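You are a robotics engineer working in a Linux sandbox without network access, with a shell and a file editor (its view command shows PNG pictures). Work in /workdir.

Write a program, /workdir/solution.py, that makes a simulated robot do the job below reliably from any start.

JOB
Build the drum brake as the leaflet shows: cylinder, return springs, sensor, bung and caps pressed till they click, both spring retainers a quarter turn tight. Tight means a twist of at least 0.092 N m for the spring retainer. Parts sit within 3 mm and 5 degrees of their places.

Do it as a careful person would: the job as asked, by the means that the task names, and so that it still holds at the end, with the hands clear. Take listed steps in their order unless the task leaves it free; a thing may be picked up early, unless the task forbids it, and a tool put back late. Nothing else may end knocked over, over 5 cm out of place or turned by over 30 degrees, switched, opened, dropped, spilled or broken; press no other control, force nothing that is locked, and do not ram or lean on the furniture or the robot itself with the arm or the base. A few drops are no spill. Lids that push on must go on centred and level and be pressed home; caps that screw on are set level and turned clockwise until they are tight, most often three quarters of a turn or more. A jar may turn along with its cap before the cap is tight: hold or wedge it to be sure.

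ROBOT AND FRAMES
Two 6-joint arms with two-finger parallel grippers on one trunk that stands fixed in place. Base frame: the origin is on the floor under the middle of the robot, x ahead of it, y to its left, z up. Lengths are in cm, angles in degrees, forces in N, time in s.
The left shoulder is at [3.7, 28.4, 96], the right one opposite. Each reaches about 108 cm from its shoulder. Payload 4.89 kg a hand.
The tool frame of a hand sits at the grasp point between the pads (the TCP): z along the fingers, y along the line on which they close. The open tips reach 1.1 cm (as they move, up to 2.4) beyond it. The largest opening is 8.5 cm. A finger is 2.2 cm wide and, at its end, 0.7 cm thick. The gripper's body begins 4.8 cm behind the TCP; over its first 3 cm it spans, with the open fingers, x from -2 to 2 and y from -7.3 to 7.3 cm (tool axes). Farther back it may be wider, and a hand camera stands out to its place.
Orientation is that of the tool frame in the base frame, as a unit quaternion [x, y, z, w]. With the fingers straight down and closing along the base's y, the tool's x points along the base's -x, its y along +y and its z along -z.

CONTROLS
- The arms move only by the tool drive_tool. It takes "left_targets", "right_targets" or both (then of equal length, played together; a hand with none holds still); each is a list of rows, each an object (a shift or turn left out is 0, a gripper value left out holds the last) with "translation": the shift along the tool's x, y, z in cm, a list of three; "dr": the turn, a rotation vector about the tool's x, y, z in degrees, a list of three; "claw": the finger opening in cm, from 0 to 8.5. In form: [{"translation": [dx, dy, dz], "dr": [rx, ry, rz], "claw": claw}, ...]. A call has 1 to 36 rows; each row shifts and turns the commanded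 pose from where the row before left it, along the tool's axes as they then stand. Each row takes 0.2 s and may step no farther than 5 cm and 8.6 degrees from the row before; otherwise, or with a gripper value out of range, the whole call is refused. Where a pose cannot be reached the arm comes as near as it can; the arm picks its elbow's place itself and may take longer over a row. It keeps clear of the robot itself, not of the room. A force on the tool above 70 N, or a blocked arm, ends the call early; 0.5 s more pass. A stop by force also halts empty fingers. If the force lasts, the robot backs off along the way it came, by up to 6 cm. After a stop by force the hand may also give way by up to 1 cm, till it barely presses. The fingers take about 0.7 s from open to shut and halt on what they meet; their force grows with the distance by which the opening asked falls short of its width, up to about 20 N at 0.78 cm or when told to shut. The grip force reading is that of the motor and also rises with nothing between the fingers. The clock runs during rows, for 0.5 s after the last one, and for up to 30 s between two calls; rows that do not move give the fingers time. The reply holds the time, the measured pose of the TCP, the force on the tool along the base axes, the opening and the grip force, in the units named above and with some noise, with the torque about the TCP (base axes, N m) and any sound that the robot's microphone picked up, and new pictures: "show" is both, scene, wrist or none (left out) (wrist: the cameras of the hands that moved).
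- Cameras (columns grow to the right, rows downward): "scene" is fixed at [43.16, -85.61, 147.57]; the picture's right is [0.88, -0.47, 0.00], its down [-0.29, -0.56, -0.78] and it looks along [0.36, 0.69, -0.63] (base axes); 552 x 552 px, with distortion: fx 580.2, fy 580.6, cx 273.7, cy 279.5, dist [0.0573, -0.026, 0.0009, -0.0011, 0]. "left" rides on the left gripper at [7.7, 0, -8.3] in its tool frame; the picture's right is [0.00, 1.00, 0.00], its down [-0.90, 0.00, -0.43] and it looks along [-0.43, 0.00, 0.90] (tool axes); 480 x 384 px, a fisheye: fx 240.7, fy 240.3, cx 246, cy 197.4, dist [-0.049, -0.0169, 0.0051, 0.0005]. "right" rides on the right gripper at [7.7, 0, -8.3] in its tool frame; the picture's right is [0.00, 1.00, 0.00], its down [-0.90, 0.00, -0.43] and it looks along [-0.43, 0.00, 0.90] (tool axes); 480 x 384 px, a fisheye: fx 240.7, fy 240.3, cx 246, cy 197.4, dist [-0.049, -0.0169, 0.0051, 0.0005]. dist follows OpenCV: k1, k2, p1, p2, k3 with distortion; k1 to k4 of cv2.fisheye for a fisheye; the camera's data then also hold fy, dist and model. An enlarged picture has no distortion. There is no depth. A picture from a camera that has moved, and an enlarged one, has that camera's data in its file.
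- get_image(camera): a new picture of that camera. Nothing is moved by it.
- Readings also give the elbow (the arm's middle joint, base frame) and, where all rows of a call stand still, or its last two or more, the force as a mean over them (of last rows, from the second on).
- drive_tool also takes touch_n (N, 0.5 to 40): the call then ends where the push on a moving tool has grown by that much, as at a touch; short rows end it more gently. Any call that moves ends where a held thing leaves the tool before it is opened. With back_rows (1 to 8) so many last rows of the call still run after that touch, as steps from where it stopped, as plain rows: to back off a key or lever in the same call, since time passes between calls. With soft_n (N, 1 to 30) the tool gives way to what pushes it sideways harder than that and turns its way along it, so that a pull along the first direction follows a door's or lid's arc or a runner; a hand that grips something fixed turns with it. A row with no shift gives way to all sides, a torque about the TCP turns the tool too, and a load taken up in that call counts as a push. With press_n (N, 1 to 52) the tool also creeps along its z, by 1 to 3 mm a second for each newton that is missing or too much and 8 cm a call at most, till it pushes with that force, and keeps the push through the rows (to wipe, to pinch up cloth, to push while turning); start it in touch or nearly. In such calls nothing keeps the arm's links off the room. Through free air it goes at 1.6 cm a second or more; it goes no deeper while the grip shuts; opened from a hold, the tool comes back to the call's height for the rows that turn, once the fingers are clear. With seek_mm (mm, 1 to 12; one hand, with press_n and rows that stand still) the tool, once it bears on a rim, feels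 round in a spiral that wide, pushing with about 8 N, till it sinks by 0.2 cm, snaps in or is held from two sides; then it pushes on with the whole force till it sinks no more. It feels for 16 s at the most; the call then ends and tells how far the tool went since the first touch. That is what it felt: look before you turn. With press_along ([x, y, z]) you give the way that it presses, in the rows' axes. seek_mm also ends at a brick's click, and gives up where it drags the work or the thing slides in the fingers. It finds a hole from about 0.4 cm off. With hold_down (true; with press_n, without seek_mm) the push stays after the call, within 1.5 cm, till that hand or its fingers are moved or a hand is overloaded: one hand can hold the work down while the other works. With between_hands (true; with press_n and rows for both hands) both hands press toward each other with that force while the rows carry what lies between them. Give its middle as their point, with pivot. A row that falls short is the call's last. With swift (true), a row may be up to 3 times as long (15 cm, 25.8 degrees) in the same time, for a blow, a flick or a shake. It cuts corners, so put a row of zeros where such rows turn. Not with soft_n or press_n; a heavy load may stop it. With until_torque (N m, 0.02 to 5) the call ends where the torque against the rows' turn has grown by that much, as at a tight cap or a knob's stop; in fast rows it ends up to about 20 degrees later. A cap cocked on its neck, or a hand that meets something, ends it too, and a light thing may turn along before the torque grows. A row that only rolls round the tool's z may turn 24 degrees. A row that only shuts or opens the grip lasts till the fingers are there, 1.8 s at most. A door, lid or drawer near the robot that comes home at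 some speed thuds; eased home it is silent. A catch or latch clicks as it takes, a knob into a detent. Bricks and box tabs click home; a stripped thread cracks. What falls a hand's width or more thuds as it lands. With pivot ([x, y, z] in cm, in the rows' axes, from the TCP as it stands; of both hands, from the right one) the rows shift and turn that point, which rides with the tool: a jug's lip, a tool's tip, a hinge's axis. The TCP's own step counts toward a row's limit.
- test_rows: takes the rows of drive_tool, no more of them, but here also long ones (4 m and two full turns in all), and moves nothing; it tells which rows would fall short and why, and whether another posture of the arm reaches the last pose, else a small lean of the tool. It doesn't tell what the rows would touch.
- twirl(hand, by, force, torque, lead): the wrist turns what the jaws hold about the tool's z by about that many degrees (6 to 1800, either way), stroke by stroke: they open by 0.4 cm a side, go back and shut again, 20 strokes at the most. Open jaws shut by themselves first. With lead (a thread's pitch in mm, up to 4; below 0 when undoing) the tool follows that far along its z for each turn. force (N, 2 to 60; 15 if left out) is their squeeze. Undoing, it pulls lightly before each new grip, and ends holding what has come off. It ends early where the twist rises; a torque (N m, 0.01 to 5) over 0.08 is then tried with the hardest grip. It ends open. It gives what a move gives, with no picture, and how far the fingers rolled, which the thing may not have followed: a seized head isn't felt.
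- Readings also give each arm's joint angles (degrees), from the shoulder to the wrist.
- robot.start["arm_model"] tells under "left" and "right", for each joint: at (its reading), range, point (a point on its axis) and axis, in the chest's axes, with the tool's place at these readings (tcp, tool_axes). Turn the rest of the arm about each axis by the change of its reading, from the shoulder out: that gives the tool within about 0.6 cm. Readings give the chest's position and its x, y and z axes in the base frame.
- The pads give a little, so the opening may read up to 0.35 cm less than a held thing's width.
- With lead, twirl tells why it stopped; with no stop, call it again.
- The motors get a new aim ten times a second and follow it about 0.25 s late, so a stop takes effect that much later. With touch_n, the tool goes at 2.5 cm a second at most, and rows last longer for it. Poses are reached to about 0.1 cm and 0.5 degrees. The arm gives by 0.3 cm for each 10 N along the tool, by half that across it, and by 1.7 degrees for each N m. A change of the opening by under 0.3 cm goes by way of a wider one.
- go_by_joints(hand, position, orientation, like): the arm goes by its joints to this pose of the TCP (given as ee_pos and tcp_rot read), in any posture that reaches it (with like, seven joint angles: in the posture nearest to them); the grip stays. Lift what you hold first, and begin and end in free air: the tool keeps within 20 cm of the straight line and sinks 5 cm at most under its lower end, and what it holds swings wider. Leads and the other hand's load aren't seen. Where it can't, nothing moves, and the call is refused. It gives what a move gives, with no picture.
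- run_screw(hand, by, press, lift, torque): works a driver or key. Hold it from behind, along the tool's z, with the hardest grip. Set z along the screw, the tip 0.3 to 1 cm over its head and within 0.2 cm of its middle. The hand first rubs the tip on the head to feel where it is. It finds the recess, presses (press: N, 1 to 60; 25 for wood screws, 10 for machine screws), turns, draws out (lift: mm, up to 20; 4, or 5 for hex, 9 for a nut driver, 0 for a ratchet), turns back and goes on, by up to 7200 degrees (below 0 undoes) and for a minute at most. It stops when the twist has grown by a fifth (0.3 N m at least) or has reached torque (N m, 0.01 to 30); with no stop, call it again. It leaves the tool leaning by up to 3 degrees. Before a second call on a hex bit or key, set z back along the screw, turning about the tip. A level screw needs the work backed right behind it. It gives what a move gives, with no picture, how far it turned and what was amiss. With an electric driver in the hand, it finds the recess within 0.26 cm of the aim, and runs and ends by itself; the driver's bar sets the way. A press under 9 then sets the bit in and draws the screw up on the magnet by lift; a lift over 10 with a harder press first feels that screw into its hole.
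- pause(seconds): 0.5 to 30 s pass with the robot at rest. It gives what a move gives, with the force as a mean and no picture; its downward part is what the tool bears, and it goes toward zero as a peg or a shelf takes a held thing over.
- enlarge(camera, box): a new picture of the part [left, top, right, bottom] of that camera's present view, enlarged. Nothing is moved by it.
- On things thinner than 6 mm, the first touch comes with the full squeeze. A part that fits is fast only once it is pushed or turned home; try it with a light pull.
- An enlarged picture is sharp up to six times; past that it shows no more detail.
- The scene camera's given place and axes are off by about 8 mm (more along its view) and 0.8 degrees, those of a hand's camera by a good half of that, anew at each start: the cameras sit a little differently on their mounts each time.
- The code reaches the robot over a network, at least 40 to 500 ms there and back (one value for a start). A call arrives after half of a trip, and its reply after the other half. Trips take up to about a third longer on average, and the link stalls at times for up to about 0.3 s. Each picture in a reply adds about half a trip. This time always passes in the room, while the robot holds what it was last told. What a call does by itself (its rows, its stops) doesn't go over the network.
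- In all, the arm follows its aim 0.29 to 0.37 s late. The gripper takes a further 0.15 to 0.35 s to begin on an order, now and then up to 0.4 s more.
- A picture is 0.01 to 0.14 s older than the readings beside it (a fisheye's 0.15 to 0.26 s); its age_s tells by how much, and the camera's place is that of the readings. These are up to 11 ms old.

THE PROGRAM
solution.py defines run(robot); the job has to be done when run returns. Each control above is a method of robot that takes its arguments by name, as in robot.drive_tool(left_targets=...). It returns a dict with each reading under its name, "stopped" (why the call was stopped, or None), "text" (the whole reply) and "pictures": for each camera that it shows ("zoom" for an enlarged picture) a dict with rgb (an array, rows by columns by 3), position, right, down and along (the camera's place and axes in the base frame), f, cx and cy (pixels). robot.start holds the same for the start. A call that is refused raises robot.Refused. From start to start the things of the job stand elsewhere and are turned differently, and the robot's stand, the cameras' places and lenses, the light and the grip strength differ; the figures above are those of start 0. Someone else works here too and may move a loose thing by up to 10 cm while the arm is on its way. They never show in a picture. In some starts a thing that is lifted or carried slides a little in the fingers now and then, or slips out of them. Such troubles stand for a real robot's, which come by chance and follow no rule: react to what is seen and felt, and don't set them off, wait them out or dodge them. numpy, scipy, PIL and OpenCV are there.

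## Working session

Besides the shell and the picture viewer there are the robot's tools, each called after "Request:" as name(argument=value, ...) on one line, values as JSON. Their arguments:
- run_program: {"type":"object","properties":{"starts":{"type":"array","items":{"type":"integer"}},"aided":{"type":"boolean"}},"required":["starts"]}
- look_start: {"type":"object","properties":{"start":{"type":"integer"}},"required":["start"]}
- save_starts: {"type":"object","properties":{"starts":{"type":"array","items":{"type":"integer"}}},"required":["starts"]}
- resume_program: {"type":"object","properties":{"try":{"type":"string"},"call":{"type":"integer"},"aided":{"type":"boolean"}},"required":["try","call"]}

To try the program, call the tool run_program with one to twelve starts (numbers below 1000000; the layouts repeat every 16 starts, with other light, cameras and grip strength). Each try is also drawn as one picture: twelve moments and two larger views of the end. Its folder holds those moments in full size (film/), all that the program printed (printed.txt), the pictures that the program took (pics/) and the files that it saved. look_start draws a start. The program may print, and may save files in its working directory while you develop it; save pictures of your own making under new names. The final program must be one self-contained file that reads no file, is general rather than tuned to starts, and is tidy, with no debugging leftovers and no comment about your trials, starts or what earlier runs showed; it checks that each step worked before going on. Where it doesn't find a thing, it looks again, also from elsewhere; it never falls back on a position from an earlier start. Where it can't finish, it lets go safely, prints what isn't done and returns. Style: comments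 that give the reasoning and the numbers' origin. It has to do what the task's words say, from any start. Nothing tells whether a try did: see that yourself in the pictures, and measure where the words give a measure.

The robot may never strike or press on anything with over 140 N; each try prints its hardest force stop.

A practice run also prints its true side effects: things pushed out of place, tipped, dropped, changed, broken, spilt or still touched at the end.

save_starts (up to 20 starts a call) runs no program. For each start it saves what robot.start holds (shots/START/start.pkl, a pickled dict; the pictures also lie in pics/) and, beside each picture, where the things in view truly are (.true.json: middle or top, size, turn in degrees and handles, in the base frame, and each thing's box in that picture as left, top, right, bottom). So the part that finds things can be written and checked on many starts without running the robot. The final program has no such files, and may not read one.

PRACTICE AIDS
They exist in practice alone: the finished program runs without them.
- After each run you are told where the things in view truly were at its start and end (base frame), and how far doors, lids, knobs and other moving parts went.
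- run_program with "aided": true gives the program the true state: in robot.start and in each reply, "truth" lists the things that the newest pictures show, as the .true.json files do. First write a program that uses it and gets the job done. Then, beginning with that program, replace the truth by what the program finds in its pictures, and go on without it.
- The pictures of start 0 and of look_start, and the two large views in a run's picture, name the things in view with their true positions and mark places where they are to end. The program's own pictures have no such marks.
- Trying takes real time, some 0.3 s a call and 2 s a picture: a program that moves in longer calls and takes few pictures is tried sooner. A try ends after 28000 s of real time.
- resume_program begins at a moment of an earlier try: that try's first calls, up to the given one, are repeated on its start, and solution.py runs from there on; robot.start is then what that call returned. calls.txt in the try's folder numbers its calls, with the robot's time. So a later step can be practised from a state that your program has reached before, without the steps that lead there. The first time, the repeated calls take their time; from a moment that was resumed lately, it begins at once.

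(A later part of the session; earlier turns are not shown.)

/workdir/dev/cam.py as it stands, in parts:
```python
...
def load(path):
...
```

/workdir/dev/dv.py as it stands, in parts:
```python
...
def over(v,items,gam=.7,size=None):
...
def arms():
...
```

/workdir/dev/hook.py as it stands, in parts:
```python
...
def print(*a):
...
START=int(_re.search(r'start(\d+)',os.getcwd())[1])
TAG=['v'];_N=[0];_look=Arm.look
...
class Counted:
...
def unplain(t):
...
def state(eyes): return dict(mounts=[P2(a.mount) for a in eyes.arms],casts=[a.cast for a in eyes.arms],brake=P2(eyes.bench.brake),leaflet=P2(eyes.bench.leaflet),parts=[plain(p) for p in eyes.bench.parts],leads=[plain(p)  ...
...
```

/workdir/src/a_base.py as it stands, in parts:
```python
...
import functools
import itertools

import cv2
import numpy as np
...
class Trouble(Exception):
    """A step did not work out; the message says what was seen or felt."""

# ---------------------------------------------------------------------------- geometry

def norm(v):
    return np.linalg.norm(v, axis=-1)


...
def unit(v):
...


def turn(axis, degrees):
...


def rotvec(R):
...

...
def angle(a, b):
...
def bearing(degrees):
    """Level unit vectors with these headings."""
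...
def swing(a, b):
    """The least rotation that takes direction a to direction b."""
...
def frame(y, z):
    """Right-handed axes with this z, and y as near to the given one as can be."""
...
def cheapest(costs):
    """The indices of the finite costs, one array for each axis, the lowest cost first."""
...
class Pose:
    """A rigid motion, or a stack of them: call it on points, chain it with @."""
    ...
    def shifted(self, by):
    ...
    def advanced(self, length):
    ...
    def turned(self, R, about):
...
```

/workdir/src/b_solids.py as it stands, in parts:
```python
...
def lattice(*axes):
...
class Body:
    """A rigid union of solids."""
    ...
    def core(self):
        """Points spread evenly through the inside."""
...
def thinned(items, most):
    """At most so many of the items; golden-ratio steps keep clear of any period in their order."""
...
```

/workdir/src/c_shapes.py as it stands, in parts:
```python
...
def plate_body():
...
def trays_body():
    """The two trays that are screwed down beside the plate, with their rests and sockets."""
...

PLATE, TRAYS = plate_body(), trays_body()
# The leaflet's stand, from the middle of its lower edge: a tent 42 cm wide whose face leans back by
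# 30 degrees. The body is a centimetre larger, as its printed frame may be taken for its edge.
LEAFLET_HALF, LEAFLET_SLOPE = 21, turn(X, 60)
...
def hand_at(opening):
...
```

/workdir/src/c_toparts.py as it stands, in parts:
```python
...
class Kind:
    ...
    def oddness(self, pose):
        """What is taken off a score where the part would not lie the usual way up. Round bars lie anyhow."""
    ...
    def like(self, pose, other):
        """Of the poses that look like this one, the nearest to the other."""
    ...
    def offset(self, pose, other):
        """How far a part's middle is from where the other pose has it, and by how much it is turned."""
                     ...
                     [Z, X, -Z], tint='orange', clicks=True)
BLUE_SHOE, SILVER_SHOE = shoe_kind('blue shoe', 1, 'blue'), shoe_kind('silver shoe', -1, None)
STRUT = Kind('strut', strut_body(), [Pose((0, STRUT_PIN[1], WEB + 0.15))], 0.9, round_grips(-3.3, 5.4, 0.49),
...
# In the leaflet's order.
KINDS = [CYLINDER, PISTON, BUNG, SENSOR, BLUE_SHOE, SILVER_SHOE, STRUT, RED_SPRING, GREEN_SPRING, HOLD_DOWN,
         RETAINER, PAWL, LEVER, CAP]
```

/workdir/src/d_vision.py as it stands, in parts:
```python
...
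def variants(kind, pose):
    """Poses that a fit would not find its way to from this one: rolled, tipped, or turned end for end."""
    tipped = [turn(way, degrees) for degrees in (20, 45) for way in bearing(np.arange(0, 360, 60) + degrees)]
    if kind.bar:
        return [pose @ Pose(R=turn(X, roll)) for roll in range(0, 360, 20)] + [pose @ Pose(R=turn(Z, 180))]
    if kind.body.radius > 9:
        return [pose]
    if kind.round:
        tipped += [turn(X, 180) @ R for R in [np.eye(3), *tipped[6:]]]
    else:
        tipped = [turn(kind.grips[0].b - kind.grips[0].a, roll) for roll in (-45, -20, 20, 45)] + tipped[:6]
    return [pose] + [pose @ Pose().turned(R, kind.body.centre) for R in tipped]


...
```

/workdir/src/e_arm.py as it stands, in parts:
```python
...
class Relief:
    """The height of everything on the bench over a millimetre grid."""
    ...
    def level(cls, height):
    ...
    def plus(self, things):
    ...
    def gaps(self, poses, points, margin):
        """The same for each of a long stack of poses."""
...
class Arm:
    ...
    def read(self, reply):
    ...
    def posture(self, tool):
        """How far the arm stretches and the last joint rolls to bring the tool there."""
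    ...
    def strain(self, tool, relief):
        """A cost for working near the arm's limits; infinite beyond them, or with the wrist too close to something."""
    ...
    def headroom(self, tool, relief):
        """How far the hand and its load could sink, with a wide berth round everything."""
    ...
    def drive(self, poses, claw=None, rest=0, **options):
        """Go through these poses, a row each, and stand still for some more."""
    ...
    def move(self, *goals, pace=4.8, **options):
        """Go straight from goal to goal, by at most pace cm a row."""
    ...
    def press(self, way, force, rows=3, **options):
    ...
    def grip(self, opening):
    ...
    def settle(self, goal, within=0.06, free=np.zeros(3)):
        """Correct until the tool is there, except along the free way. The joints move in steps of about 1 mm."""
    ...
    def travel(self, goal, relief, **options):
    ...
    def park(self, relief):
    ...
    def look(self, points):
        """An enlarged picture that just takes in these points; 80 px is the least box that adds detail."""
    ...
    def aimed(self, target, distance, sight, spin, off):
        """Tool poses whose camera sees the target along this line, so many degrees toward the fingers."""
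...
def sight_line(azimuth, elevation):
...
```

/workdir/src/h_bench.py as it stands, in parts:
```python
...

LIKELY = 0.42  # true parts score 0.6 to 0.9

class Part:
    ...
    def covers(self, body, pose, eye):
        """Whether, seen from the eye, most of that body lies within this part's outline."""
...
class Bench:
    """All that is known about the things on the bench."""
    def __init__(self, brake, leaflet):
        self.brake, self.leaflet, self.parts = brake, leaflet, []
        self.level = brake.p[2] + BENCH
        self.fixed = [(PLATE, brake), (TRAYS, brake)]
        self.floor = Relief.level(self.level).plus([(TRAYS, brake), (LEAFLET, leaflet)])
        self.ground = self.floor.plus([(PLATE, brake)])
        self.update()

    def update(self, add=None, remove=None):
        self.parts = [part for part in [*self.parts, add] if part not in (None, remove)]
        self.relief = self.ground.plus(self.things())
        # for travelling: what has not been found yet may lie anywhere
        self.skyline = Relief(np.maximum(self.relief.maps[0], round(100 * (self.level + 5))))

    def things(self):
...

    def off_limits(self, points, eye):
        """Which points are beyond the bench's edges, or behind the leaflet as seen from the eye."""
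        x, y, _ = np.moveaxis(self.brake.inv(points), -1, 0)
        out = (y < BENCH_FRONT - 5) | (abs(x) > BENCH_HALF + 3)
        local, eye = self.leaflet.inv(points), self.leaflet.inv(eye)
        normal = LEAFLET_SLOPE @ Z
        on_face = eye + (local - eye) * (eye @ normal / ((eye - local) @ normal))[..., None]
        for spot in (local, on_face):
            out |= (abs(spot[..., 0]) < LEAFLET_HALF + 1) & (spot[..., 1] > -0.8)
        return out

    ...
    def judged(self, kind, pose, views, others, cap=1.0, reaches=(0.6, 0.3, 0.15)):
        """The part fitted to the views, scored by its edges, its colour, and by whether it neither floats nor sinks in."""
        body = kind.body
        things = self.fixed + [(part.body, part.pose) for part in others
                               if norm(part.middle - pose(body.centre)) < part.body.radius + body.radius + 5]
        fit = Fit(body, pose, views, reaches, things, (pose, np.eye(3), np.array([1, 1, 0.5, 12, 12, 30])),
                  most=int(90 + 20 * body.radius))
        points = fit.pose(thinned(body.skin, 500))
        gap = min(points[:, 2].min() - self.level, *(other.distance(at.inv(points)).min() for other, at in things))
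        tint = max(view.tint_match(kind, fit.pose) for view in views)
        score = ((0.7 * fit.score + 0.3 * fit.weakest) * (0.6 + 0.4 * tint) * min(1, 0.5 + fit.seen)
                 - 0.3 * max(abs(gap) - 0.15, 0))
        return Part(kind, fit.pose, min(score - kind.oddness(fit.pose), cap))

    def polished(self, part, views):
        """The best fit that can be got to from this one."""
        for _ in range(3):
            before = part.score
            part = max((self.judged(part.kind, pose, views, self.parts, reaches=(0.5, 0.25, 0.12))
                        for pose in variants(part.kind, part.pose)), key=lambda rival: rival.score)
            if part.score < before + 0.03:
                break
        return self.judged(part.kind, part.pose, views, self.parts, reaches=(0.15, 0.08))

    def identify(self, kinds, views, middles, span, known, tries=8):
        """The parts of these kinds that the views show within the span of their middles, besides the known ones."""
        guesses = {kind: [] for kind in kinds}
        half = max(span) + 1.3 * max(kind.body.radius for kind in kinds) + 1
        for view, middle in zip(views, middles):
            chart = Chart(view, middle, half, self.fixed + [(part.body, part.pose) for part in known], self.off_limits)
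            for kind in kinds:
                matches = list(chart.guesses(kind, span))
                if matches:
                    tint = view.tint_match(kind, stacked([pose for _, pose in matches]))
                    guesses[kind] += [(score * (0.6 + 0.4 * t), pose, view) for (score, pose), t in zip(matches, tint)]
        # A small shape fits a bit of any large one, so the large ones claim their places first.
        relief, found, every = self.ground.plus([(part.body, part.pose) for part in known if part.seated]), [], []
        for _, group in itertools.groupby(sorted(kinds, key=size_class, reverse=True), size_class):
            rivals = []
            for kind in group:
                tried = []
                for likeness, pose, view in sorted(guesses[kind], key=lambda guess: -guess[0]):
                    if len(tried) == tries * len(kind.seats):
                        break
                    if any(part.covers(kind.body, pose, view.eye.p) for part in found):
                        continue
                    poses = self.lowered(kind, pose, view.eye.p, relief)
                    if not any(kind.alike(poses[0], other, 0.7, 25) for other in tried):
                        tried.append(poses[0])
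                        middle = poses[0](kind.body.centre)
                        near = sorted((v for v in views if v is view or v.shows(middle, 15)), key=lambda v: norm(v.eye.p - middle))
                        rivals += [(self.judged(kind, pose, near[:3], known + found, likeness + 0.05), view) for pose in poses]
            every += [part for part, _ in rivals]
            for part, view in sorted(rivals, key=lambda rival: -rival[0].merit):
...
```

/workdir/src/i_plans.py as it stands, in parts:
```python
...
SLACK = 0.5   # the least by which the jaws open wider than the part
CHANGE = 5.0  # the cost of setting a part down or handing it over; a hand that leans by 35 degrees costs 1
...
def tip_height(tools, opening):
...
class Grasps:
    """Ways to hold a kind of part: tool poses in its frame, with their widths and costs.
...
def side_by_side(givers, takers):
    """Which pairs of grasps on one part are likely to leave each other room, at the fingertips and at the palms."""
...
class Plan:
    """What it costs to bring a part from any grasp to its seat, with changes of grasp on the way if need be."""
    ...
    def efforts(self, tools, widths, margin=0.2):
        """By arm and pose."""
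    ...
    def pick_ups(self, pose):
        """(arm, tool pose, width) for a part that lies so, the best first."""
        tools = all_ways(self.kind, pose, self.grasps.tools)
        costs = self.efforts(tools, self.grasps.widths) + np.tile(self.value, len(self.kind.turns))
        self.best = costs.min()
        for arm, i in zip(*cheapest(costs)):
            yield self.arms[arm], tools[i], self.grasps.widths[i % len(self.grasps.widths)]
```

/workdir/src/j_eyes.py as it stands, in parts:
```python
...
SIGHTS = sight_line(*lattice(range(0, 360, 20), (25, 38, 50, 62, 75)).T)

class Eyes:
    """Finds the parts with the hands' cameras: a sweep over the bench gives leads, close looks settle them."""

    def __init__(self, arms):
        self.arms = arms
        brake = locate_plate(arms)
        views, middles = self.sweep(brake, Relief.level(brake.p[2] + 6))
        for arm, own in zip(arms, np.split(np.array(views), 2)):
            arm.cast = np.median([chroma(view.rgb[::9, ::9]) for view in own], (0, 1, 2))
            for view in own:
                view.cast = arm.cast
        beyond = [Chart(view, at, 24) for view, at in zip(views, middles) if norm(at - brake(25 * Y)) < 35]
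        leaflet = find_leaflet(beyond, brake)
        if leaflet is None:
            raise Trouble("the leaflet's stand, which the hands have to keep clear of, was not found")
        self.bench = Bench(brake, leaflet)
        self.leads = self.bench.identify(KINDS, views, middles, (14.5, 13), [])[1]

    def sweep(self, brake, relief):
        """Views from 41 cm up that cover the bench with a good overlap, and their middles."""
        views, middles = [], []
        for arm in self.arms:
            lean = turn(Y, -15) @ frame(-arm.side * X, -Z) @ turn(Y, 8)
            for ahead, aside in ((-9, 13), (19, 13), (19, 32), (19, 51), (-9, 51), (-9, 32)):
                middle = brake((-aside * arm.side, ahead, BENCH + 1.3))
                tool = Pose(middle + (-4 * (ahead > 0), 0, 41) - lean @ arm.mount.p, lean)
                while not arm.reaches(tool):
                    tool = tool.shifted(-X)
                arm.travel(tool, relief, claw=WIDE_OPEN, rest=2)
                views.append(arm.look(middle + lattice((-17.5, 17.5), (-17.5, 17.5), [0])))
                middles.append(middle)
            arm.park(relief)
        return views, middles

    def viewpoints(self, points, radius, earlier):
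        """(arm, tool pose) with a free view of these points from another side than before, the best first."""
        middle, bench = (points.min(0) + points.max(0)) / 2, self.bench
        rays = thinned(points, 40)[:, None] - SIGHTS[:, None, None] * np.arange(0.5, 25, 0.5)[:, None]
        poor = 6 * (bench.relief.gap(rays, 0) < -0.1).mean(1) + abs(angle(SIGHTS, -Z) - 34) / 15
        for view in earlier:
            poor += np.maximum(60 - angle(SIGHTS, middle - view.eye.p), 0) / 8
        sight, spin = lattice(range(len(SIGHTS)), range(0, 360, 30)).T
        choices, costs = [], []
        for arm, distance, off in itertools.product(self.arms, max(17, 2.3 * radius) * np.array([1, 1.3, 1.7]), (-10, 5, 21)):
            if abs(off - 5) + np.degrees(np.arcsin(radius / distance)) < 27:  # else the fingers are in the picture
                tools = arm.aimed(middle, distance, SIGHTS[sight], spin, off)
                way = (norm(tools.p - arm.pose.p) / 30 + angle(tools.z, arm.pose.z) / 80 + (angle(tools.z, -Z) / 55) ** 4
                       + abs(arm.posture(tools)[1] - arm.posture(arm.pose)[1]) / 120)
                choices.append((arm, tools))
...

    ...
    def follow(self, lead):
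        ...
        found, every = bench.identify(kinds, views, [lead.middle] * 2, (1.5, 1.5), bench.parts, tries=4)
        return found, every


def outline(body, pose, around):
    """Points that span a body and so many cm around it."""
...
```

View /workdir/pics/s.png

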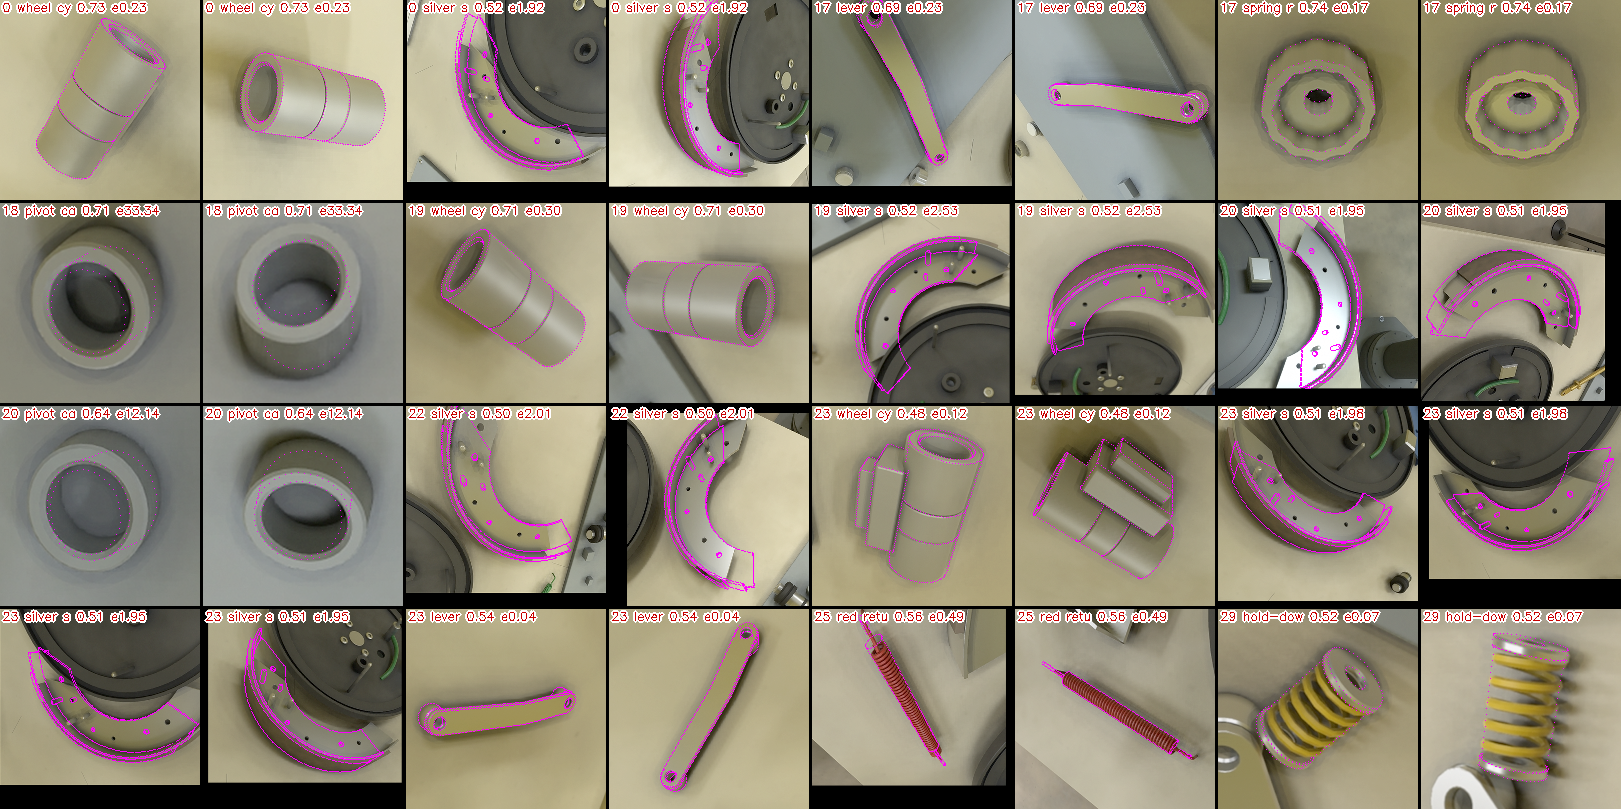

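```bash
cd /workdir; ./dv <<'E'
sub('d_vision','''        return [pose @ Pose(R=turn(X, roll)) for roll in range(0, 360, 20)] + [pose @ Pose(R=turn(Z, 180))]
    if kind.body.radius > 9:
        return [pose]
''','''        return ([pose @ Pose(R=turn(X, roll)) for roll in range(0, 360, 20)] + [pose @ Pose(R=turn(Z, 180))]
                + [pose @ Pose(along * X) for along in (-1.2, -0.6, 0.6, 1.2)])
    if kind in SHOES:
        return [pose @ Pose(R=turn(Z, degrees)) for degrees in (0, -4, 4, -8, 8, -12, 12, -16, 16)]
''')
sub('d_vision','rolled, tipped, or turned end for end."""','slid, rolled, tipped, or turned end for end."""')
sub('c_toparts',"BLUE_SHOE, SILVER_SHOE = shoe_kind","SHOES = shoe_kind")
sub('c_toparts',"SENSOR, BLUE_SHOE, SILVER_SHOE, STRUT, RED_SPRING, GREEN_SPRING, HOLD_DOWN,\n         RETAINER","SENSOR, *SHOES, STRUT, RED_SPRING, GREEN_SPRING, HOLD_DOWN, RETAINER")
sub('h_bench','''            before = part.score
            part = max((self.judged(part.kind, pose, views, self.parts, reaches=(0.5, 0.25, 0.12))
                        for pose in variants(part.kind, part.pose)), key=lambda rival: rival.score)
            if part.score < before + 0.03:
                break
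''','''            part, *rivals = (self.judged(part.kind, pose, views, self.parts, reaches=(0.5, 0.25, 0.12))
                             for pose in variants(part.kind, part.pose))
            best = max(rivals, key=lambda rival: rival.score)
            if best.score < part.score + 0.02:
                break
            part = best
''')
sub('h_bench','''        tint = max(view''','''        overlap = sum((other.distance(at.inv(fit.pose(body.core[:200])), 0.0) < -0.05).mean() for other, at in things)
        tint = max(view''')
sub('h_bench','''- 0.3 * max(abs(gap) - 0.15, 0))''','''- 0.3 * max(abs(gap) - 0.15, 0) - overlap)''')
sub('h_bench','''        self.update()

''','''        # for travelling: a loose part that has not been found yet may lie anywhere
        self.skyline = Relief.level(self.level + 5).plus([(LEAFLET, leaflet), (BRAKE_TOP, brake)])
        self.relief = self.ground

''')
sub('h_bench','''        # for travelling: what has not been found yet may lie anywhere
        self.skyline = Relief(np.maximum(self.relief.maps[0], round(100 * (self.level + 5))))
''','')
sub('c_shapes',"PLATE, TRAYS = plate_body(), trays_body()\n","PLATE, TRAYS = plate_body(), trays_body()\nBRAKE_TOP = Body([rod(5.4 * Z, 5.45 * Z, PLATE_RADIUS)])\n")
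s=open('/workdir/src/j_eyes.py').read()
a=s.index("    def viewpoints(");b=s.index("def outline(")
s=s[:a]+'''    def viewpoints(self, part, radius, earlier):
        """(arm, tool pose) with a free view of the part from another side than before, the best first."""
        middle, bench = part.middle, self.bench
        rays = part.pose(thinned(part.body.skin, 40))[:, None] - SIGHTS[:, None, None] * np.arange(0.5, 25, 0.5)[:, None]
        poor = (6 * (bench.relief.gap(rays, 0) < -0.1).mean(1) + abs(angle(SIGHTS, -Z) - 36) / 15
                + 3 * part.kind.bar * abs(SIGHTS @ part.pose.R[:, 0]))
        for view in earlier:
            poor += np.maximum(60 - angle(SIGHTS, middle - view.eye.p), 0) / 8
        sight, spin = lattice(range(len(SIGHTS)), range(0, 360, 30)).T
        choices, costs = [], []
        for arm, distance, off in itertools.product(self.arms, max(17, 2.3 * radius) * np.array([1, 1.3, 1.7]), (-10, 5, 21)):
            if abs(off - 5) + np.degrees(np.arcsin(radius / distance)) < 27:  # else the fingers are in the picture
                tools = arm.aimed(middle, distance, SIGHTS[sight], spin, off)
                way = (norm(tools.p - arm.pose.p) / 30 + angle(tools.z, arm.pose.z) / 80 + (angle(tools.z, -Z) / 55) ** 4
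                       + abs(arm.posture(tools)[1] - arm.posture(arm.pose)[1]) / 120)
                choices.append((arm, tools))
                costs.append(poor[sight] + distance / 7 + way + arm.strain(tools, bench.skyline))
        for i, j in zip(*cheapest(np.array(costs))):
            arm, tools = choices[i]
            if arm.headroom(tools[j], bench.skyline) > 1.5:
                yield arm, tools[j]

    def views_of(self, part, around):
        """Two views of where this part is thought to be, and of so many cm around it."""
        views, radius = [], part.body.radius + around
        while len(views) < 2:
            arm, tool = first(self.viewpoints(part, radius, views), 'there is no place from which to see it')
            if norm((arm.other.pose.p - part.middle)[:2]) < radius + 18:
                arm.other.park(self.bench.skyline)
            arm.travel(tool, self.bench.skyline, rest=2)
            views.append(arm.look(outline(part.body, part.pose, around)))
        return views

    def follow(self, lead):
        """The part that a close look shows at a lead, if any. The small round ones are easily taken for each other."""
        bench, views = self.bench, self.views_of(lead, 1.8)
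        kinds = [kind for kind in KINDS if kind is lead.kind or kind.round and lead.kind.round]
        rivals = bench.identify(kinds, views, [lead.middle] * 2, (1.5, 1.5), tries=4)
        rivals.append(bench.judged(lead.kind, lead.pose, views, bench.parts))
        *others, top = {part.kind: part for part in sorted(rivals, key=SCORE)}.values()
        top = max(part.score for part in rivals)
        best = {part.kind: part for part in sorted(rivals, key=SCORE) if part.kind is lead.kind or part.score > top - 0.15}
        return max((bench.polished(part, views) for part in best.values()), key=SCORE)

    def searches(self, kind, last):
        """Lists of leads: where it was last, round about there, and from ever new sweeps over the whole bench."""
        bench = self.bench
        if last:
            yield [last]
            middle = np.r_[last.middle[:2], bench.level + 1.3]
            arm = min(self.arms, key=lambda one: norm(one.base - middle))
            arm.other.park(bench.skyline)
            yield bench.identify([kind], [overview(arm, middle, 0, bench.skyline)], [middle], (13, 13))
        yield [lead for lead in self.leads if lead.kind is kind]
        for slant in (-10 * X, 9 * Y, -9 * Y):
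            yield bench.identify([kind], *self.sweep(bench.brake, slant, bench.skyline), SWEEP_SPAN, tries=25)

    def find(self, kind, last=None):
        """Find a loose part of this kind that is not yet known; last is where it was lost sight of."""
        bench, tried = self.bench, []
        for leads in self.searches(kind, last):
            for lead in sorted(leads, key=SCORE, reverse=True):
                if (lead is last or lead.score > 0.25) and not (
                        any(norm(lead.middle - other.middle) < 1.2 for other in tried)
                        or any(part.covers(lead.body, lead.pose, lead.middle + 40 * Z) for part in bench.parts)):
                    part = self.follow(lead)
                    tried += [lead, part]
                    if part.score + part.kind.oddness(part.pose) > SURE:
                        bench.update(add=part)
                        if part.kind is kind:
                            return part
        raise Trouble('it was not found')

    def take_stock(self):
        """Find all parts, the large ones first, so that the hands can keep clear of them."""
        for kind in sorted(KINDS, key=lambda one: -one.body.radius):
            while len(self.bench.loose(kind)) < len(kind.seats):
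                self.find(kind)


def overview(arm, middle, slant, relief):
    """A view of 35 cm of the bench from 41 cm up; the hand leans a little, to reach farther."""
    lean = turn(Y, -15) @ frame(-arm.side * X, -Z) @ turn(Y, 8)
    up = 41 * Z + slant
    lean = swing(Z, up) @ lean
    tool = Pose(middle + up - lean @ arm.mount.p, lean)
    while arm.posture(tool)[0] > REACH - 1:
        tool = tool.shifted(-unit((tool.p - arm.base) * (1, 1, 0)))
    arm.travel(tool, relief, claw=WIDE_OPEN, rest=2)
    return arm.look(middle + lattice((-17.5, 17.5), (-17.5, 17.5), [0]))


'''+s[b:]
s=s.replace("        *others, top = {part.kind: part for part in sorted(rivals, key=SCORE)}.values()\n","")
a=s.index("    def sweep(");b=s.index("    def viewpoints(")
s=s[:a]+'''    def sweep(self, brake, slant, relief):
        """Views that cover the bench with a good overlap, and their middles."""
        views, middles = [], []
        for arm in self.arms:
            arm.other.park(relief)
            for ahead, aside in ((-9, 13), (19, 13), (19, 32), (19, 51), (-9, 51), (-9, 32)):
                middles.append(brake((-aside * arm.side, ahead, BENCH + 1.3)))
                views.append(overview(arm, middles[-1], slant, relief))
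        return views, middles

'''+s[b:]
s=s.replace("self.sweep(brake, Relief","self.sweep(brake, 0, Relief").replace("(14.5, 13), [])[1]","SWEEP_SPAN)").replace("class Eyes:","SWEEP_SPAN = 14.5, 13\n\n\nclass Eyes:").replace(".T)\n\n\nSWEEP",".T)\nSWEEP")
open('/workdir/src/j_eyes.py','w').write(s)
sub('h_bench',"span, known, tries=8):","span, tries=8):")
sub('h_bench','''"""The parts of these kinds that the views show within the span of their middles, besides the known ones."""
        guesses = {kind: [] for kind in kinds}''','''"""What may be parts of these kinds, besides the known ones, within the span of the views' middles."""
        known, guesses = self.parts, {kind: [] for kind in kinds}''')
sub('h_bench',"self.fixed + [(part.body, part.pose) for part in known], self.off","self.fixed + self.things(), self.off")
sub('h_bench',"return found, every","return every")
sub('h_bench',"for part in found):\n                        continue","for part in known + found):\n                        continue")
sub('h_bench',"LIKELY = 0.42  # true parts score 0.6 to 0.9","LIKELY, SURE = 0.42, 0.52  # true parts score 0.55 to 0.9\nSCORE = operator.attrgetter('score')")
sub('a_base',"import itertools\n","import itertools\nimport operator\n")
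sub('a_base','''

# ---------------------------------------------------------------------------- geometry''','''

def first(choices, otherwise):
    for choice in choices:
        return choice
    raise Trouble(otherwise)


# ---------------------------------------------------------------------------- geometry''')
sub('h_bench','''    def off_limits(''','''    def loose(self, kind):
        return [part for part in self.parts if part.kind is kind and not part.seated]

    def off_limits(''')
sub('i_plans',"        self.best = costs.min()\n","")
E
cat >> src/i_plans.py <<'E'

    def next_step(self, arm, width):
        """What is best done with the part as this arm holds it now: the tool's pose at the seat, a rest, or None to hand it over."""
        held, own = Grasps(self.kind, [arm.hold.inv], [width], [0]), self.arms.index(arm)
        goals, seating = self.seating(held, margin=0)
        seating = seating[own, :, 0] + np.isinf(self.seating(held)[1][own, :, 0])
        leaving = held.leaving[..., 0] + self.onward[:, None]
        handing = CHANGE + np.where(side_by_side(held.tools, self.grasps.tools)[0], self.value[1 - own], np.inf)
        best = min(seating.min(), leaving.min(), handing.min())
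        if np.isinf(best):
            raise Trouble('it lies badly in the fingers')
        if best == seating.min():
            return 'seat', goals[seating.argmin()]
        if best == handing.min():
            return 'hand over', first(self.meetings(arm, handing), 'the other hand cannot take it')
        rest, same = np.unravel_index(leaving.argmin(), leaving.shape)
        return 'set down', first(self.spots(arm, width, rest, self.kind.turns[same]), 'there is no room to set it down')

    def spots(self, arm, width, rest, same):
        """Tool poses that leave the part at a free place on the bench, from where it can be taken in a better way."""
        bench, grasps, lying = self.bench, self.grasps, self.kind.lying(self.kind.rests[rest])
        tool = lying @ same @ arm.hold.inv
        tool = tool.shifted(max(0.1 - tip_height(tool, width + SLACK), 0) * Z)
        costs = self.value[:, None] + grasps.taking[rest]
        taker, again, grasp = np.unravel_index(costs.argmin(), costs.shape)
        x, y, z, yaw = lattice(np.arange(-56, 57, 2), np.arange(BENCH_FRONT + 5, 14, 2), [BENCH], np.arange(0, 360, 30)).T
        places = Pose(bench.brake(np.c_[x, y, z]), frame(bearing(yaw), Z))
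        footprint = lying(thinned(self.kind.body.skin, 60))
        free = np.flatnonzero(bench.relief.gaps(places, footprint, 1.5) > -0.1)
        places, y = places[free], y[free]
        edge = (places(footprint)[..., 0] - bench.brake.p[0] - BENCH_FRONT).min(1)
        costs = (self.efforts(places @ tool, width)[self.arms.index(arm)]
                 + self.efforts(places @ (lying @ self.kind.turns[again] @ grasps.tools[grasp]), grasps.widths[grasp])[taker]
                 + norm(places.p - bench.brake.p) / 30 + (bench.relief.gaps(places, footprint, 3.5) < -0.1)
                 + np.where(edge > 2, 8 / np.maximum(edge, 2), np.inf))
        return (places[i] @ tool for i in cheapest(costs)[0])

    def meetings(self, giver, costs):
        """(giver's pose, taker's grasp, width) for a hand-over, with both hands leaning alike toward each other."""
        taker, held, skyline = giver.other, giver.hold.inv, self.bench.skyline
        for i in cheapest(costs)[0][:300]:
            grasp, width = self.grasps.tools[i], self.grasps.widths[i]
            hand, relative = hand_at(round(width + 1.6, 1)), giver.hold @ grasp
            points = np.vstack([relative.advanced(-back)(np.vstack([hand.fingers, hand.rest])) for back in (0, 2)])
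            if giver.hand.whole.distance(points).min() < 0.3:
                continue
            x, y, z, yaw, lean = lattice(range(-20, 21, 10), (-10, -4), (12, 16, 20), range(-40, 41, 20), (-20, 0, 20)).T
            across = bearing(yaw + 90 * giver.side)
            axes = frame(across, np.tan(np.radians(lean))[:, None] * np.cross(across, Z) - Z)
            givers = Pose(self.bench.brake(np.c_[x, y, z]), axes @ frame(grasp.z - held.z, grasp.z + held.z).T @ held.R)
            takers = givers @ relative
            ease = giver.strain(givers, skyline) + taker.strain(takers, skyline) + z / 8 + abs(lean) / 20 + abs(x) / 100
            for j in cheapest(ease)[0][:100]:
                if min(giver.headroom(givers[j], skyline), taker.headroom(takers[j], skyline)) > 1.5:
                    yield givers[j], grasp, width
E
cat > src/k_work.py <<'E'


# ---------------------------------------------------------------------------- handling

def approach(tool):
    """The steepest way along which the pads can slide past the part's sides."""
    return unit(tool.R[2, 1] * tool.R[:, 1] - Z)


def heard_click(reply):
    return 'click' in reply['text'].lower()


class Fitter:
    """Brings the parts to their seats, one at a time."""

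    def __init__(self, arms):
        self.arms, self.eyes = arms, Eyes(arms)
        self.bench = self.eyes.bench
        self.last = None  # the part in work, where it was last known to be

    def opening_at(self, tool, width, part):
        """How wide the jaws best open to get to this grasp and away from it; None if they cannot."""
        way = approach(tool)
        for slack, margin in ((2.0, 0.7), (1.3, 0.5), (0.9, 0.3), (SLACK, 0)):
            hand = hand_at(round(min(width + slack, WIDE_OPEN), 1))
            points = np.vstack([tool.shifted(-back * way)(hand.fingers) for back in (0, 0.4, 0.8, 1.5, 2.5)])
            if self.bench.relief.gap(points, margin) > 0.04 and part.body.distance(part.pose.inv(points)).min() > 0.05:
                return min(width + slack, WIDE_OPEN)
        return None

    def way_out(self, part, tool, width):
        """The shortest level shift that draws a part from under the plate without meeting anything."""
        bench = self.bench
        points = part.pose(thinned(part.body.skin, 500)) + 0.25 * Z
        low = points[points[:, 2] < bench.brake.p[2] - 0.3]
        fingers = tool(thinned(hand_at(round(width, 1)).fingers, 100)) + 0.25 * Z
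        options = []
        for way in bearing(np.arange(0, 360, 15)):
            cost = 0
            for length in np.arange(0, 16, 0.5):
                if (norm((low + length * way - bench.brake.p)[:, :2]) > PLATE_RADIUS + 0.7).all():
                    options.append((cost + length, length * way))
                    break
                moved = np.vstack([points, fingers]) + (length + 0.5) * way
                cost += sum(5 * (body.distance(at.inv(moved), 0.1).min() < 0.05) for body, at in 4 * bench.fixed + bench.things())
        return min(options, key=lambda option: option[0])[1]

    def pick(self, part, plan):
        """Take the part up; the arm that holds it."""
        bench = self.bench
        self.last = part
        bench.update(remove=part)
        arm, tool, width, opening = first(
            ((arm, tool, width, opening) for arm, tool, width in itertools.islice(plan.pick_ups(part.pose), 400)
             for opening in [self.opening_at(tool, width, part)] if opening), 'no hand can get at it')
        way = approach(tool)
        arm.travel(tool.shifted(-4 * way), bench.skyline, claw=opening, rest=2)
        # Someone may have moved it meanwhile.
        view = arm.look(outline(part.body, part.pose, 0.6))
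        fit = Fit(part.body, part.pose, [view], screens=bench.fixed + bench.things(),
                  belief=(part.pose, np.eye(3), np.array([0.2, 0.2, 0.01, 0.3, 0.3, 3])))
        print('  pre', arm.name, tool.z, opening, fit.score, fit.seen, part.kind.offset(fit.pose, part.pose))
        if fit.score < 0.35 or part.kind.offset(fit.pose, part.pose)[0] > 0.25:
            raise Trouble('it is not where it was seen')
        for goal in (tool.shifted(-1.2 * way), tool):
            if arm.move(goal, pace=0.5, touch_n=5)['stopped'] and arm.pose.gap(tool)[0] > 0.25:
                raise Trouble('the fingers met something on their way down')
        arm.take(part, width)
        lifted = arm.pose.shifted(0.25 * Z)
        out = lifted.shifted(self.way_out(part, tool, width))
        if arm.move(lifted, out, out.shifted(-2.5 * way), pace=0.5, touch_n=15)['stopped']:
            raise Trouble('it did not come free')
        return arm

    def in_hand(self, arm, views, guesses):
        """The best fit of the held part. The pads square it up and centre it, but it may slide and turn on them."""
        give = np.array([0.6, 0.1, 0.6, 20, 20, 5])
        return max((Fit(arm.part.body, pose, views, belief=(pose, arm.pose.R, give), most=300) for pose in guesses), key=SCORE)

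    def inspect(self, arm):
        """Measure how the part lies in the fingers: the hand's own camera looks between them from one side, the other's from the other."""
        skyline, other, kind = self.bench.skyline, arm.other, arm.part.kind
        station = Pose(self.bench.brake((0, -3, 13)), frame(arm.side * X, -Z))
        arm.travel(station.shifted(max(2 - arm.headroom(station, skyline), 0) * Z), skyline)
        pose = arm.pose @ arm.hold
        post = other.aimed(pose(kind.body.centre), max(18, 2.9 * kind.body.radius), sight_line(90 * arm.side, 32), 90 + 90 * arm.side, 0)
        other.travel(post.shifted(max(1.5 - other.headroom(post, skyline), 0) * Z), skyline, claw=WIDE_OPEN, rest=2)
        views = [one.look(outline(kind.body, pose, 1.0)) for one in (arm, other)]
        fit = self.in_hand(arm, views, [pose])
        print('  insp', fit.score, fit.weakest, fit.seen, (arm.pose.inv @ fit.pose)(kind.body.centre) - arm.hold(kind.body.centre), rotvec(arm.pose.R.T @ fit.pose.R @ arm.hold.R.T), 'w', arm.opening)
        if fit.score < 0.35:
            raise Trouble('it could not be made out in the fingers')
        arm.hold = arm.pose.inv @ fit.pose
        other.park(skyline)

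    def hand_over(self, giver, meeting, grasp, width):
        taker, part, skyline = giver.other, giver.part, self.bench.skyline
        giver.travel(meeting, skyline)
        part.pose = giver.pose @ giver.hold
        tool = part.pose @ grasp
        taker.travel(tool.advanced(-12), skyline, claw=width + 1.6)
        for goal in (tool.advanced(-2.5), tool):
            if taker.move(goal, pace=0.5, touch_n=6)['stopped']:
                raise Trouble('the hands met while passing it over')
        taker.take(part, width)
        giver.let_go(giver.width + 1.6)
        giver.move(giver.pose.advanced(-12), pace=2)
        giver.park(skyline)
        return taker

    def set_down(self, arm, tool):
        part = arm.part
        arm.travel(tool.shifted(1.5 * Z), self.bench.skyline)
        arm.move(tool.shifted(-0.05 * Z), pace=0.2, touch_n=3)
        self.release(arm)
        return self.eyes.find(part.kind, part)

    def release(self, arm):
        arm.part.pose = arm.pose @ arm.hold
        arm.let_go(self.opening_at(arm.pose, arm.width, arm.part) or arm.width + SLACK)
        arm.move(arm.pose.shifted(-4 * approach(arm.pose)), pace=0.8)

    def insert(self, arm, goal, seat):
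        kind, way = arm.part.kind, -seat.z
        start = goal.shifted(-(kind.depth + 0.35) * way)
        arm.travel(start.shifted(3 * Z), self.bench.skyline)

        def log(what, reply):
            print('  ', what, (arm.pose.p - goal.p) @ seat.R, arm.pose.gap(goal)[1], arm.force @ seat.R, arm.torque, reply['stopped'], 'CLICK' * heard_click(reply))
        log('start', arm.move(start, pace=0.5, touch_n=5))
        arm.settle(start, free=way)
        reply = arm.move(goal, pace=0.2, touch_n=4)
        log('down', reply)
        reply = arm.press(way, 8, rows=5)
        log('p8', reply)
        if (goal.p - arm.pose.p) @ way > 0.4:
            reply = arm.press(way, 10, seek_mm=3)
            log('seek', reply)
            print(reply['text'])
        if kind.clicks:
            for force in (15, 25, 35):
                reply = arm.press(way, force, rows=5)
                log(f'p{force}', reply)
                if heard_click(reply):
                    print(reply['text'][-200:])
                    break
        if kind is RETAINER:
            for i in range(14):
                reply = arm.move(arm.pose.turned(turn(way, 10), seat.p), press_n=8, rest=2)
                log('turn', reply)
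                if abs(arm.torque[2]) > 0.14:
                    break
        self.release(arm)

    def check(self, kind, seat):
        """The part as it is seen at its seat."""
        views = self.eyes.views_of(Part(kind, seat, 0), 1.0)
        return self.bench.judged(kind, seat, views, self.bench.parts, reaches=(0.5, 0.25, 0.12, 0.08))

    def fit(self, kind, seat):
        bench = self.bench
        plan = Plan(kind, seat, self.arms, bench)
        part = max(bench.loose(kind), key=SCORE, default=None) or self.eyes.find(kind, self.last)
        arm = self.pick(part, plan)
        for _ in range(6):
            self.inspect(arm)
            step, where = plan.next_step(arm, arm.width)
            print('  step', step)
            if step == 'seat':
                break
            arm = self.hand_over(arm, *where) if step == 'hand over' else self.pick(self.set_down(arm, where), plan)
        self.insert(arm, where, seat)
        part = self.check(kind, seat)
        print('  check', part.score, (part.middle - seat(kind.body.centre)) @ seat.R, rotvec(seat.R.T @ kind.like(part.pose, seat).R))
        part.seated = True
        bench.update(add=part)
E
./dv <<'E'
sub('e_arm','''    def grip(self, opening):
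        return self.drive([], claw=opening, rest=1)
''','''    def take(self, part, width):
        """Shut the jaws on a part; the pads give, so the opening may read 0.35 cm less than its width."""
        self.drive([], claw=0, rest=2)
        self.part, self.hold, self.width = part, self.pose.inv @ part.pose, width
        if not max(width - 0.55, 0.04) < self.opening < width + 0.4:
            raise Trouble(f'the jaws shut to {self.opening:.1f} cm instead of {width:.1f}')

    def let_go(self, opening):
        self.part = None
        self.drive([], claw=min(opening, WIDE_OPEN), rest=2)
''')
sub('e_arm',"self.part = self.hold = None  # what the hand holds, and its pose in the tool's frame","self.part = self.hold = self.width = None  # what the hand holds, its pose in the tool's frame, its width there")
E
cat > dev/t_build.py <<'E'
def run(robot):
  try:
    robot=Counted(robot)
    A=[Arm(robot,'left'),Arm(robot,'right')];A[0].other,A[1].other=A[1],A[0]
    if RESUME:
        st=pickle.load(open(f'/workdir/runs/{RESUME[0]}/state{RESUME[1]}.pkl','rb'));robot.n=RESUME[1]
        F=Fitter.__new__(Fitter);F.arms=A;F.last=None;F.eyes=e=Eyes.__new__(Eyes);e.arms=A
        for a,m,c in zip(A,st['mounts'],st['casts']): a.mount=Pose(*m);a.cast=c
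        F.bench=e.bench=Bench(Pose(*st['brake']),Pose(*st['leaflet']));e.bench.parts=[unplain(t) for t in st['parts']];e.bench.update();e.leads=[unplain(t) for t in st['leads']]
    else:
        F=Fitter(A);F.eyes.take_stock()
    for kind in KINDS:
        for i,seat in enumerate(kind.seats):
            if i<sum(p.seated and p.kind is kind for p in F.bench.parts): continue
            TAG[0]=kind.name.replace(' ','')[:7]
            pickle.dump(state(F.eyes),open(f'state{robot.n}.pkl','wb'));print('==',kind.name,robot.n,robot.last['time_s'])
            if kind.name==STOP: return
            F.fit(kind,F.bench.brake@seat)
    pickle.dump(state(F.eyes),open(f'state{robot.n}.pkl','wb'))
    for a in A: a.park(F.bench.skyline)
  except Exception: print(traceback.format_exc())
_follow=Eyes.follow
def follow(self,lead):
    p=_follow(self,lead);print('  follow',lead.kind.name[:8],lead.score,'->',p.kind.name[:8],p.score,p.middle);return p
Eyes.follow=follow
_init=Arm.__init__
def init(self,robot,name):
    if RESUME:
        last=robot.start;robot.start=pickle.load(open(f'/workdir/dev/start{START}.pkl','rb'));_init(self,robot,name);robot.start=last
        self.read(last if 'time_s' in last else robot.r.pause(seconds=.5))
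    else:
        pickle.dump(dict(robot.start),open(f'/workdir/dev/start{START}.pkl','wb'));_init(self,robot,name)
Arm.__init__=init
E
cat > solution.py <<'E'
RESUME=None;STOP='strut'
exec(open('/workdir/dev/hook.py').read())
exec(open('/workdir/dev/t_build.py').read())
E
```

```text
(no output)
```

Request:
run_program(starts=[0], aided=true)

```text
start 0: the program ran to its end; ended at 402 s after 170 calls; force stops 0; side effects: db cylinder is still touched; picture: runs/015_start0/film.png
truly, at the start (base frame, cm): brake piston middle [77.3, 47.5, 75.2], turned 116.0 degrees; brake piston middle [61.2, 45.0, 75.2], turned -76.0 degrees; silver brake shoe middle [83.1, 12.5, 75.9], turned -99.0 degrees; blue brake shoe middle [73.5, -14.8, 75.9], turned -130.0 degrees; adjuster strut middle [79.5, 36.5, 76.7], turned -90.0 degrees; yellow hold-down spring middle [85.7, -58.2, 75.1], turned 80.0 degrees; yellow hold-down spring middle [93.4, -19.8, 75.1], turned -131.0 degrees; handbrake lever middle [103.8, -40.3, 74.6], turned 40.0 degrees; adjuster pawl middle [89.6, -36.8, 75.3], turned 86.0 degrees; wheel cylinder middle [101.3, 30.0, 76.1], turned -99.0 degrees; red return spring middle [83.6, 36.2, 75.5], turned -96.0 degrees; green return spring middle [95.4, 43.6, 75.2], turned -157.0 degrees; spring retainer middle [73.6, -50.9, 74.4], turned 51.0 degrees; spring retainer middle [77.7, -28.1, 74.4], turned 73.0 degrees; white pivot cap middle [87.8, -51.7, 74.5], turned -141.0 degrees; white pivot cap middle [92.4, -50.2, 74.5], turned 119.0 degrees
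truly, at the end (base frame, cm): brake piston middle [77.3, 47.5, 75.2], turned 116.0 degrees; brake piston middle [61.2, 45.0, 75.2], turned -76.0 degrees; silver brake shoe middle [83.1, 12.5, 75.9], turned -99.0 degrees; blue brake shoe middle [73.5, -14.8, 75.9], turned -130.0 degrees; adjuster strut middle [79.5, 36.5, 76.7], turned -90.0 degrees; yellow hold-down spring middle [85.7, -58.2, 75.1], turned 80.0 degrees; handbrake lever middle [103.8, -40.3, 74.6], turned 40.0 degrees; adjuster pawl middle [89.6, -36.8, 75.3], turned 86.0 degrees; wheel cylinder middle [77.7, -1.7, 87.6], turned 91.0 degrees; red return spring middle [83.6, 36.2, 75.5], turned -96.0 degrees; green return spring middle [95.4, 43.6, 75.2], turned -157.0 degrees; spring retainer middle [73.6, -50.9, 74.4], turned 51.0 degrees; spring retainer middle [77.7, -28.1, 74.4], turned 73.0 degrees; white pivot cap middle [87.8, -51.7, 74.5], turned -141.0 degrees; white pivot cap middle [92.4, -50.2, 74.5], turned 119.0 degrees; orange speed sensor middle [65.7, 14.2, 76.0], turned 10.0 degrees
```

```bash
cd /workdir; cat $(ls -d runs/* | tail -1)/log.txt | cut -c1-220
```

```text
  follow blue sho 0.38 -> blue sho 0.69 [ 73.48 -14.79  75.94]
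  follow silver s 0.71 -> silver s 0.57 [83.12 12.41 75.91]
  follow strut 0.76 -> strut 0.8 [79.48 36.49 76.75]
  follow red retu 0.79 -> red retu 0.76 [83.63 36.2  75.54]
  follow lever 0.81 -> lever 0.68 [103.83 -40.33  74.57]
  follow green re 0.79 -> green re 0.75 [95.42 43.55 75.18]
  follow pawl 0.8 -> pawl 0.72 [ 89.6  -36.85  75.27]
  follow wheel cy 0.44 -> wheel cy 0.75 [101.6   29.95  76.14]
  follow sensor 0.67 -> sensor 0.82 [65.68 14.22 75.99]
  follow piston 0.7 -> piston 0.9 [61.23 45.   75.24]
  follow piston 0.64 -> piston 0.87 [77.29 47.47 75.22]
  follow hold-dow 0.6 -> hold-dow 0.75 [ 93.37 -19.81  75.05]
  follow hold-dow 0.58 -> hold-dow 0.75 [ 85.72 -58.2   75.02]
  follow bung 0.45 -> spring r 0.67 [ 73.55 -50.86  74.46]
  follow bung 0.39 -> pivot ca 0.84 [ 92.34 -50.21  74.5 ]
  follow bung 0.3 -> pivot ca 0.87 [ 87.8  -51.72  74.51]
  follow bung 0.46 -> bung 0.8 [ 67.22 -39.83  76.17]
  follow spring r 0.66 -> spring r 0.49 [92.4  10.27 74.95]
== wheel cylinder 162 375.8
  pre left [ 0.42  0.19 -0.89] 4.7 0.81 1.0 (0.061225111163671374, 0.0077259548853473884)
Traceback (most recent call last):
  File "<string>", line 18, in run
  File "/workdir/src/k_work.py", line 167, in fit
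    self.inspect(arm)
    ~~~~~~~~~~~~^^^^^
  File "/workdir/src/k_work.py", line 88, in inspect
    other.travel(post.shifted(max(1.5 - other.headroom(post, skyline), 0) * Z), skyline, claw=WIDE_OPEN, rest=2)
    ~~~~~~~~~~~~^^^^^^^^^^^^^^^^^^^^^^^^^^^^^^^^^^^^^^^^^^^^^^^^^^^^^^^^^^^^^^^^^^^^^^^^^^^^^^^^^^^^^^^^^^^^^^^^
  File "/workdir/src/e_arm.py", line 191, in travel
    raise Trouble('the arms are in each other\'s way')
<run_path>.Trouble: the arms are in each other's way
```

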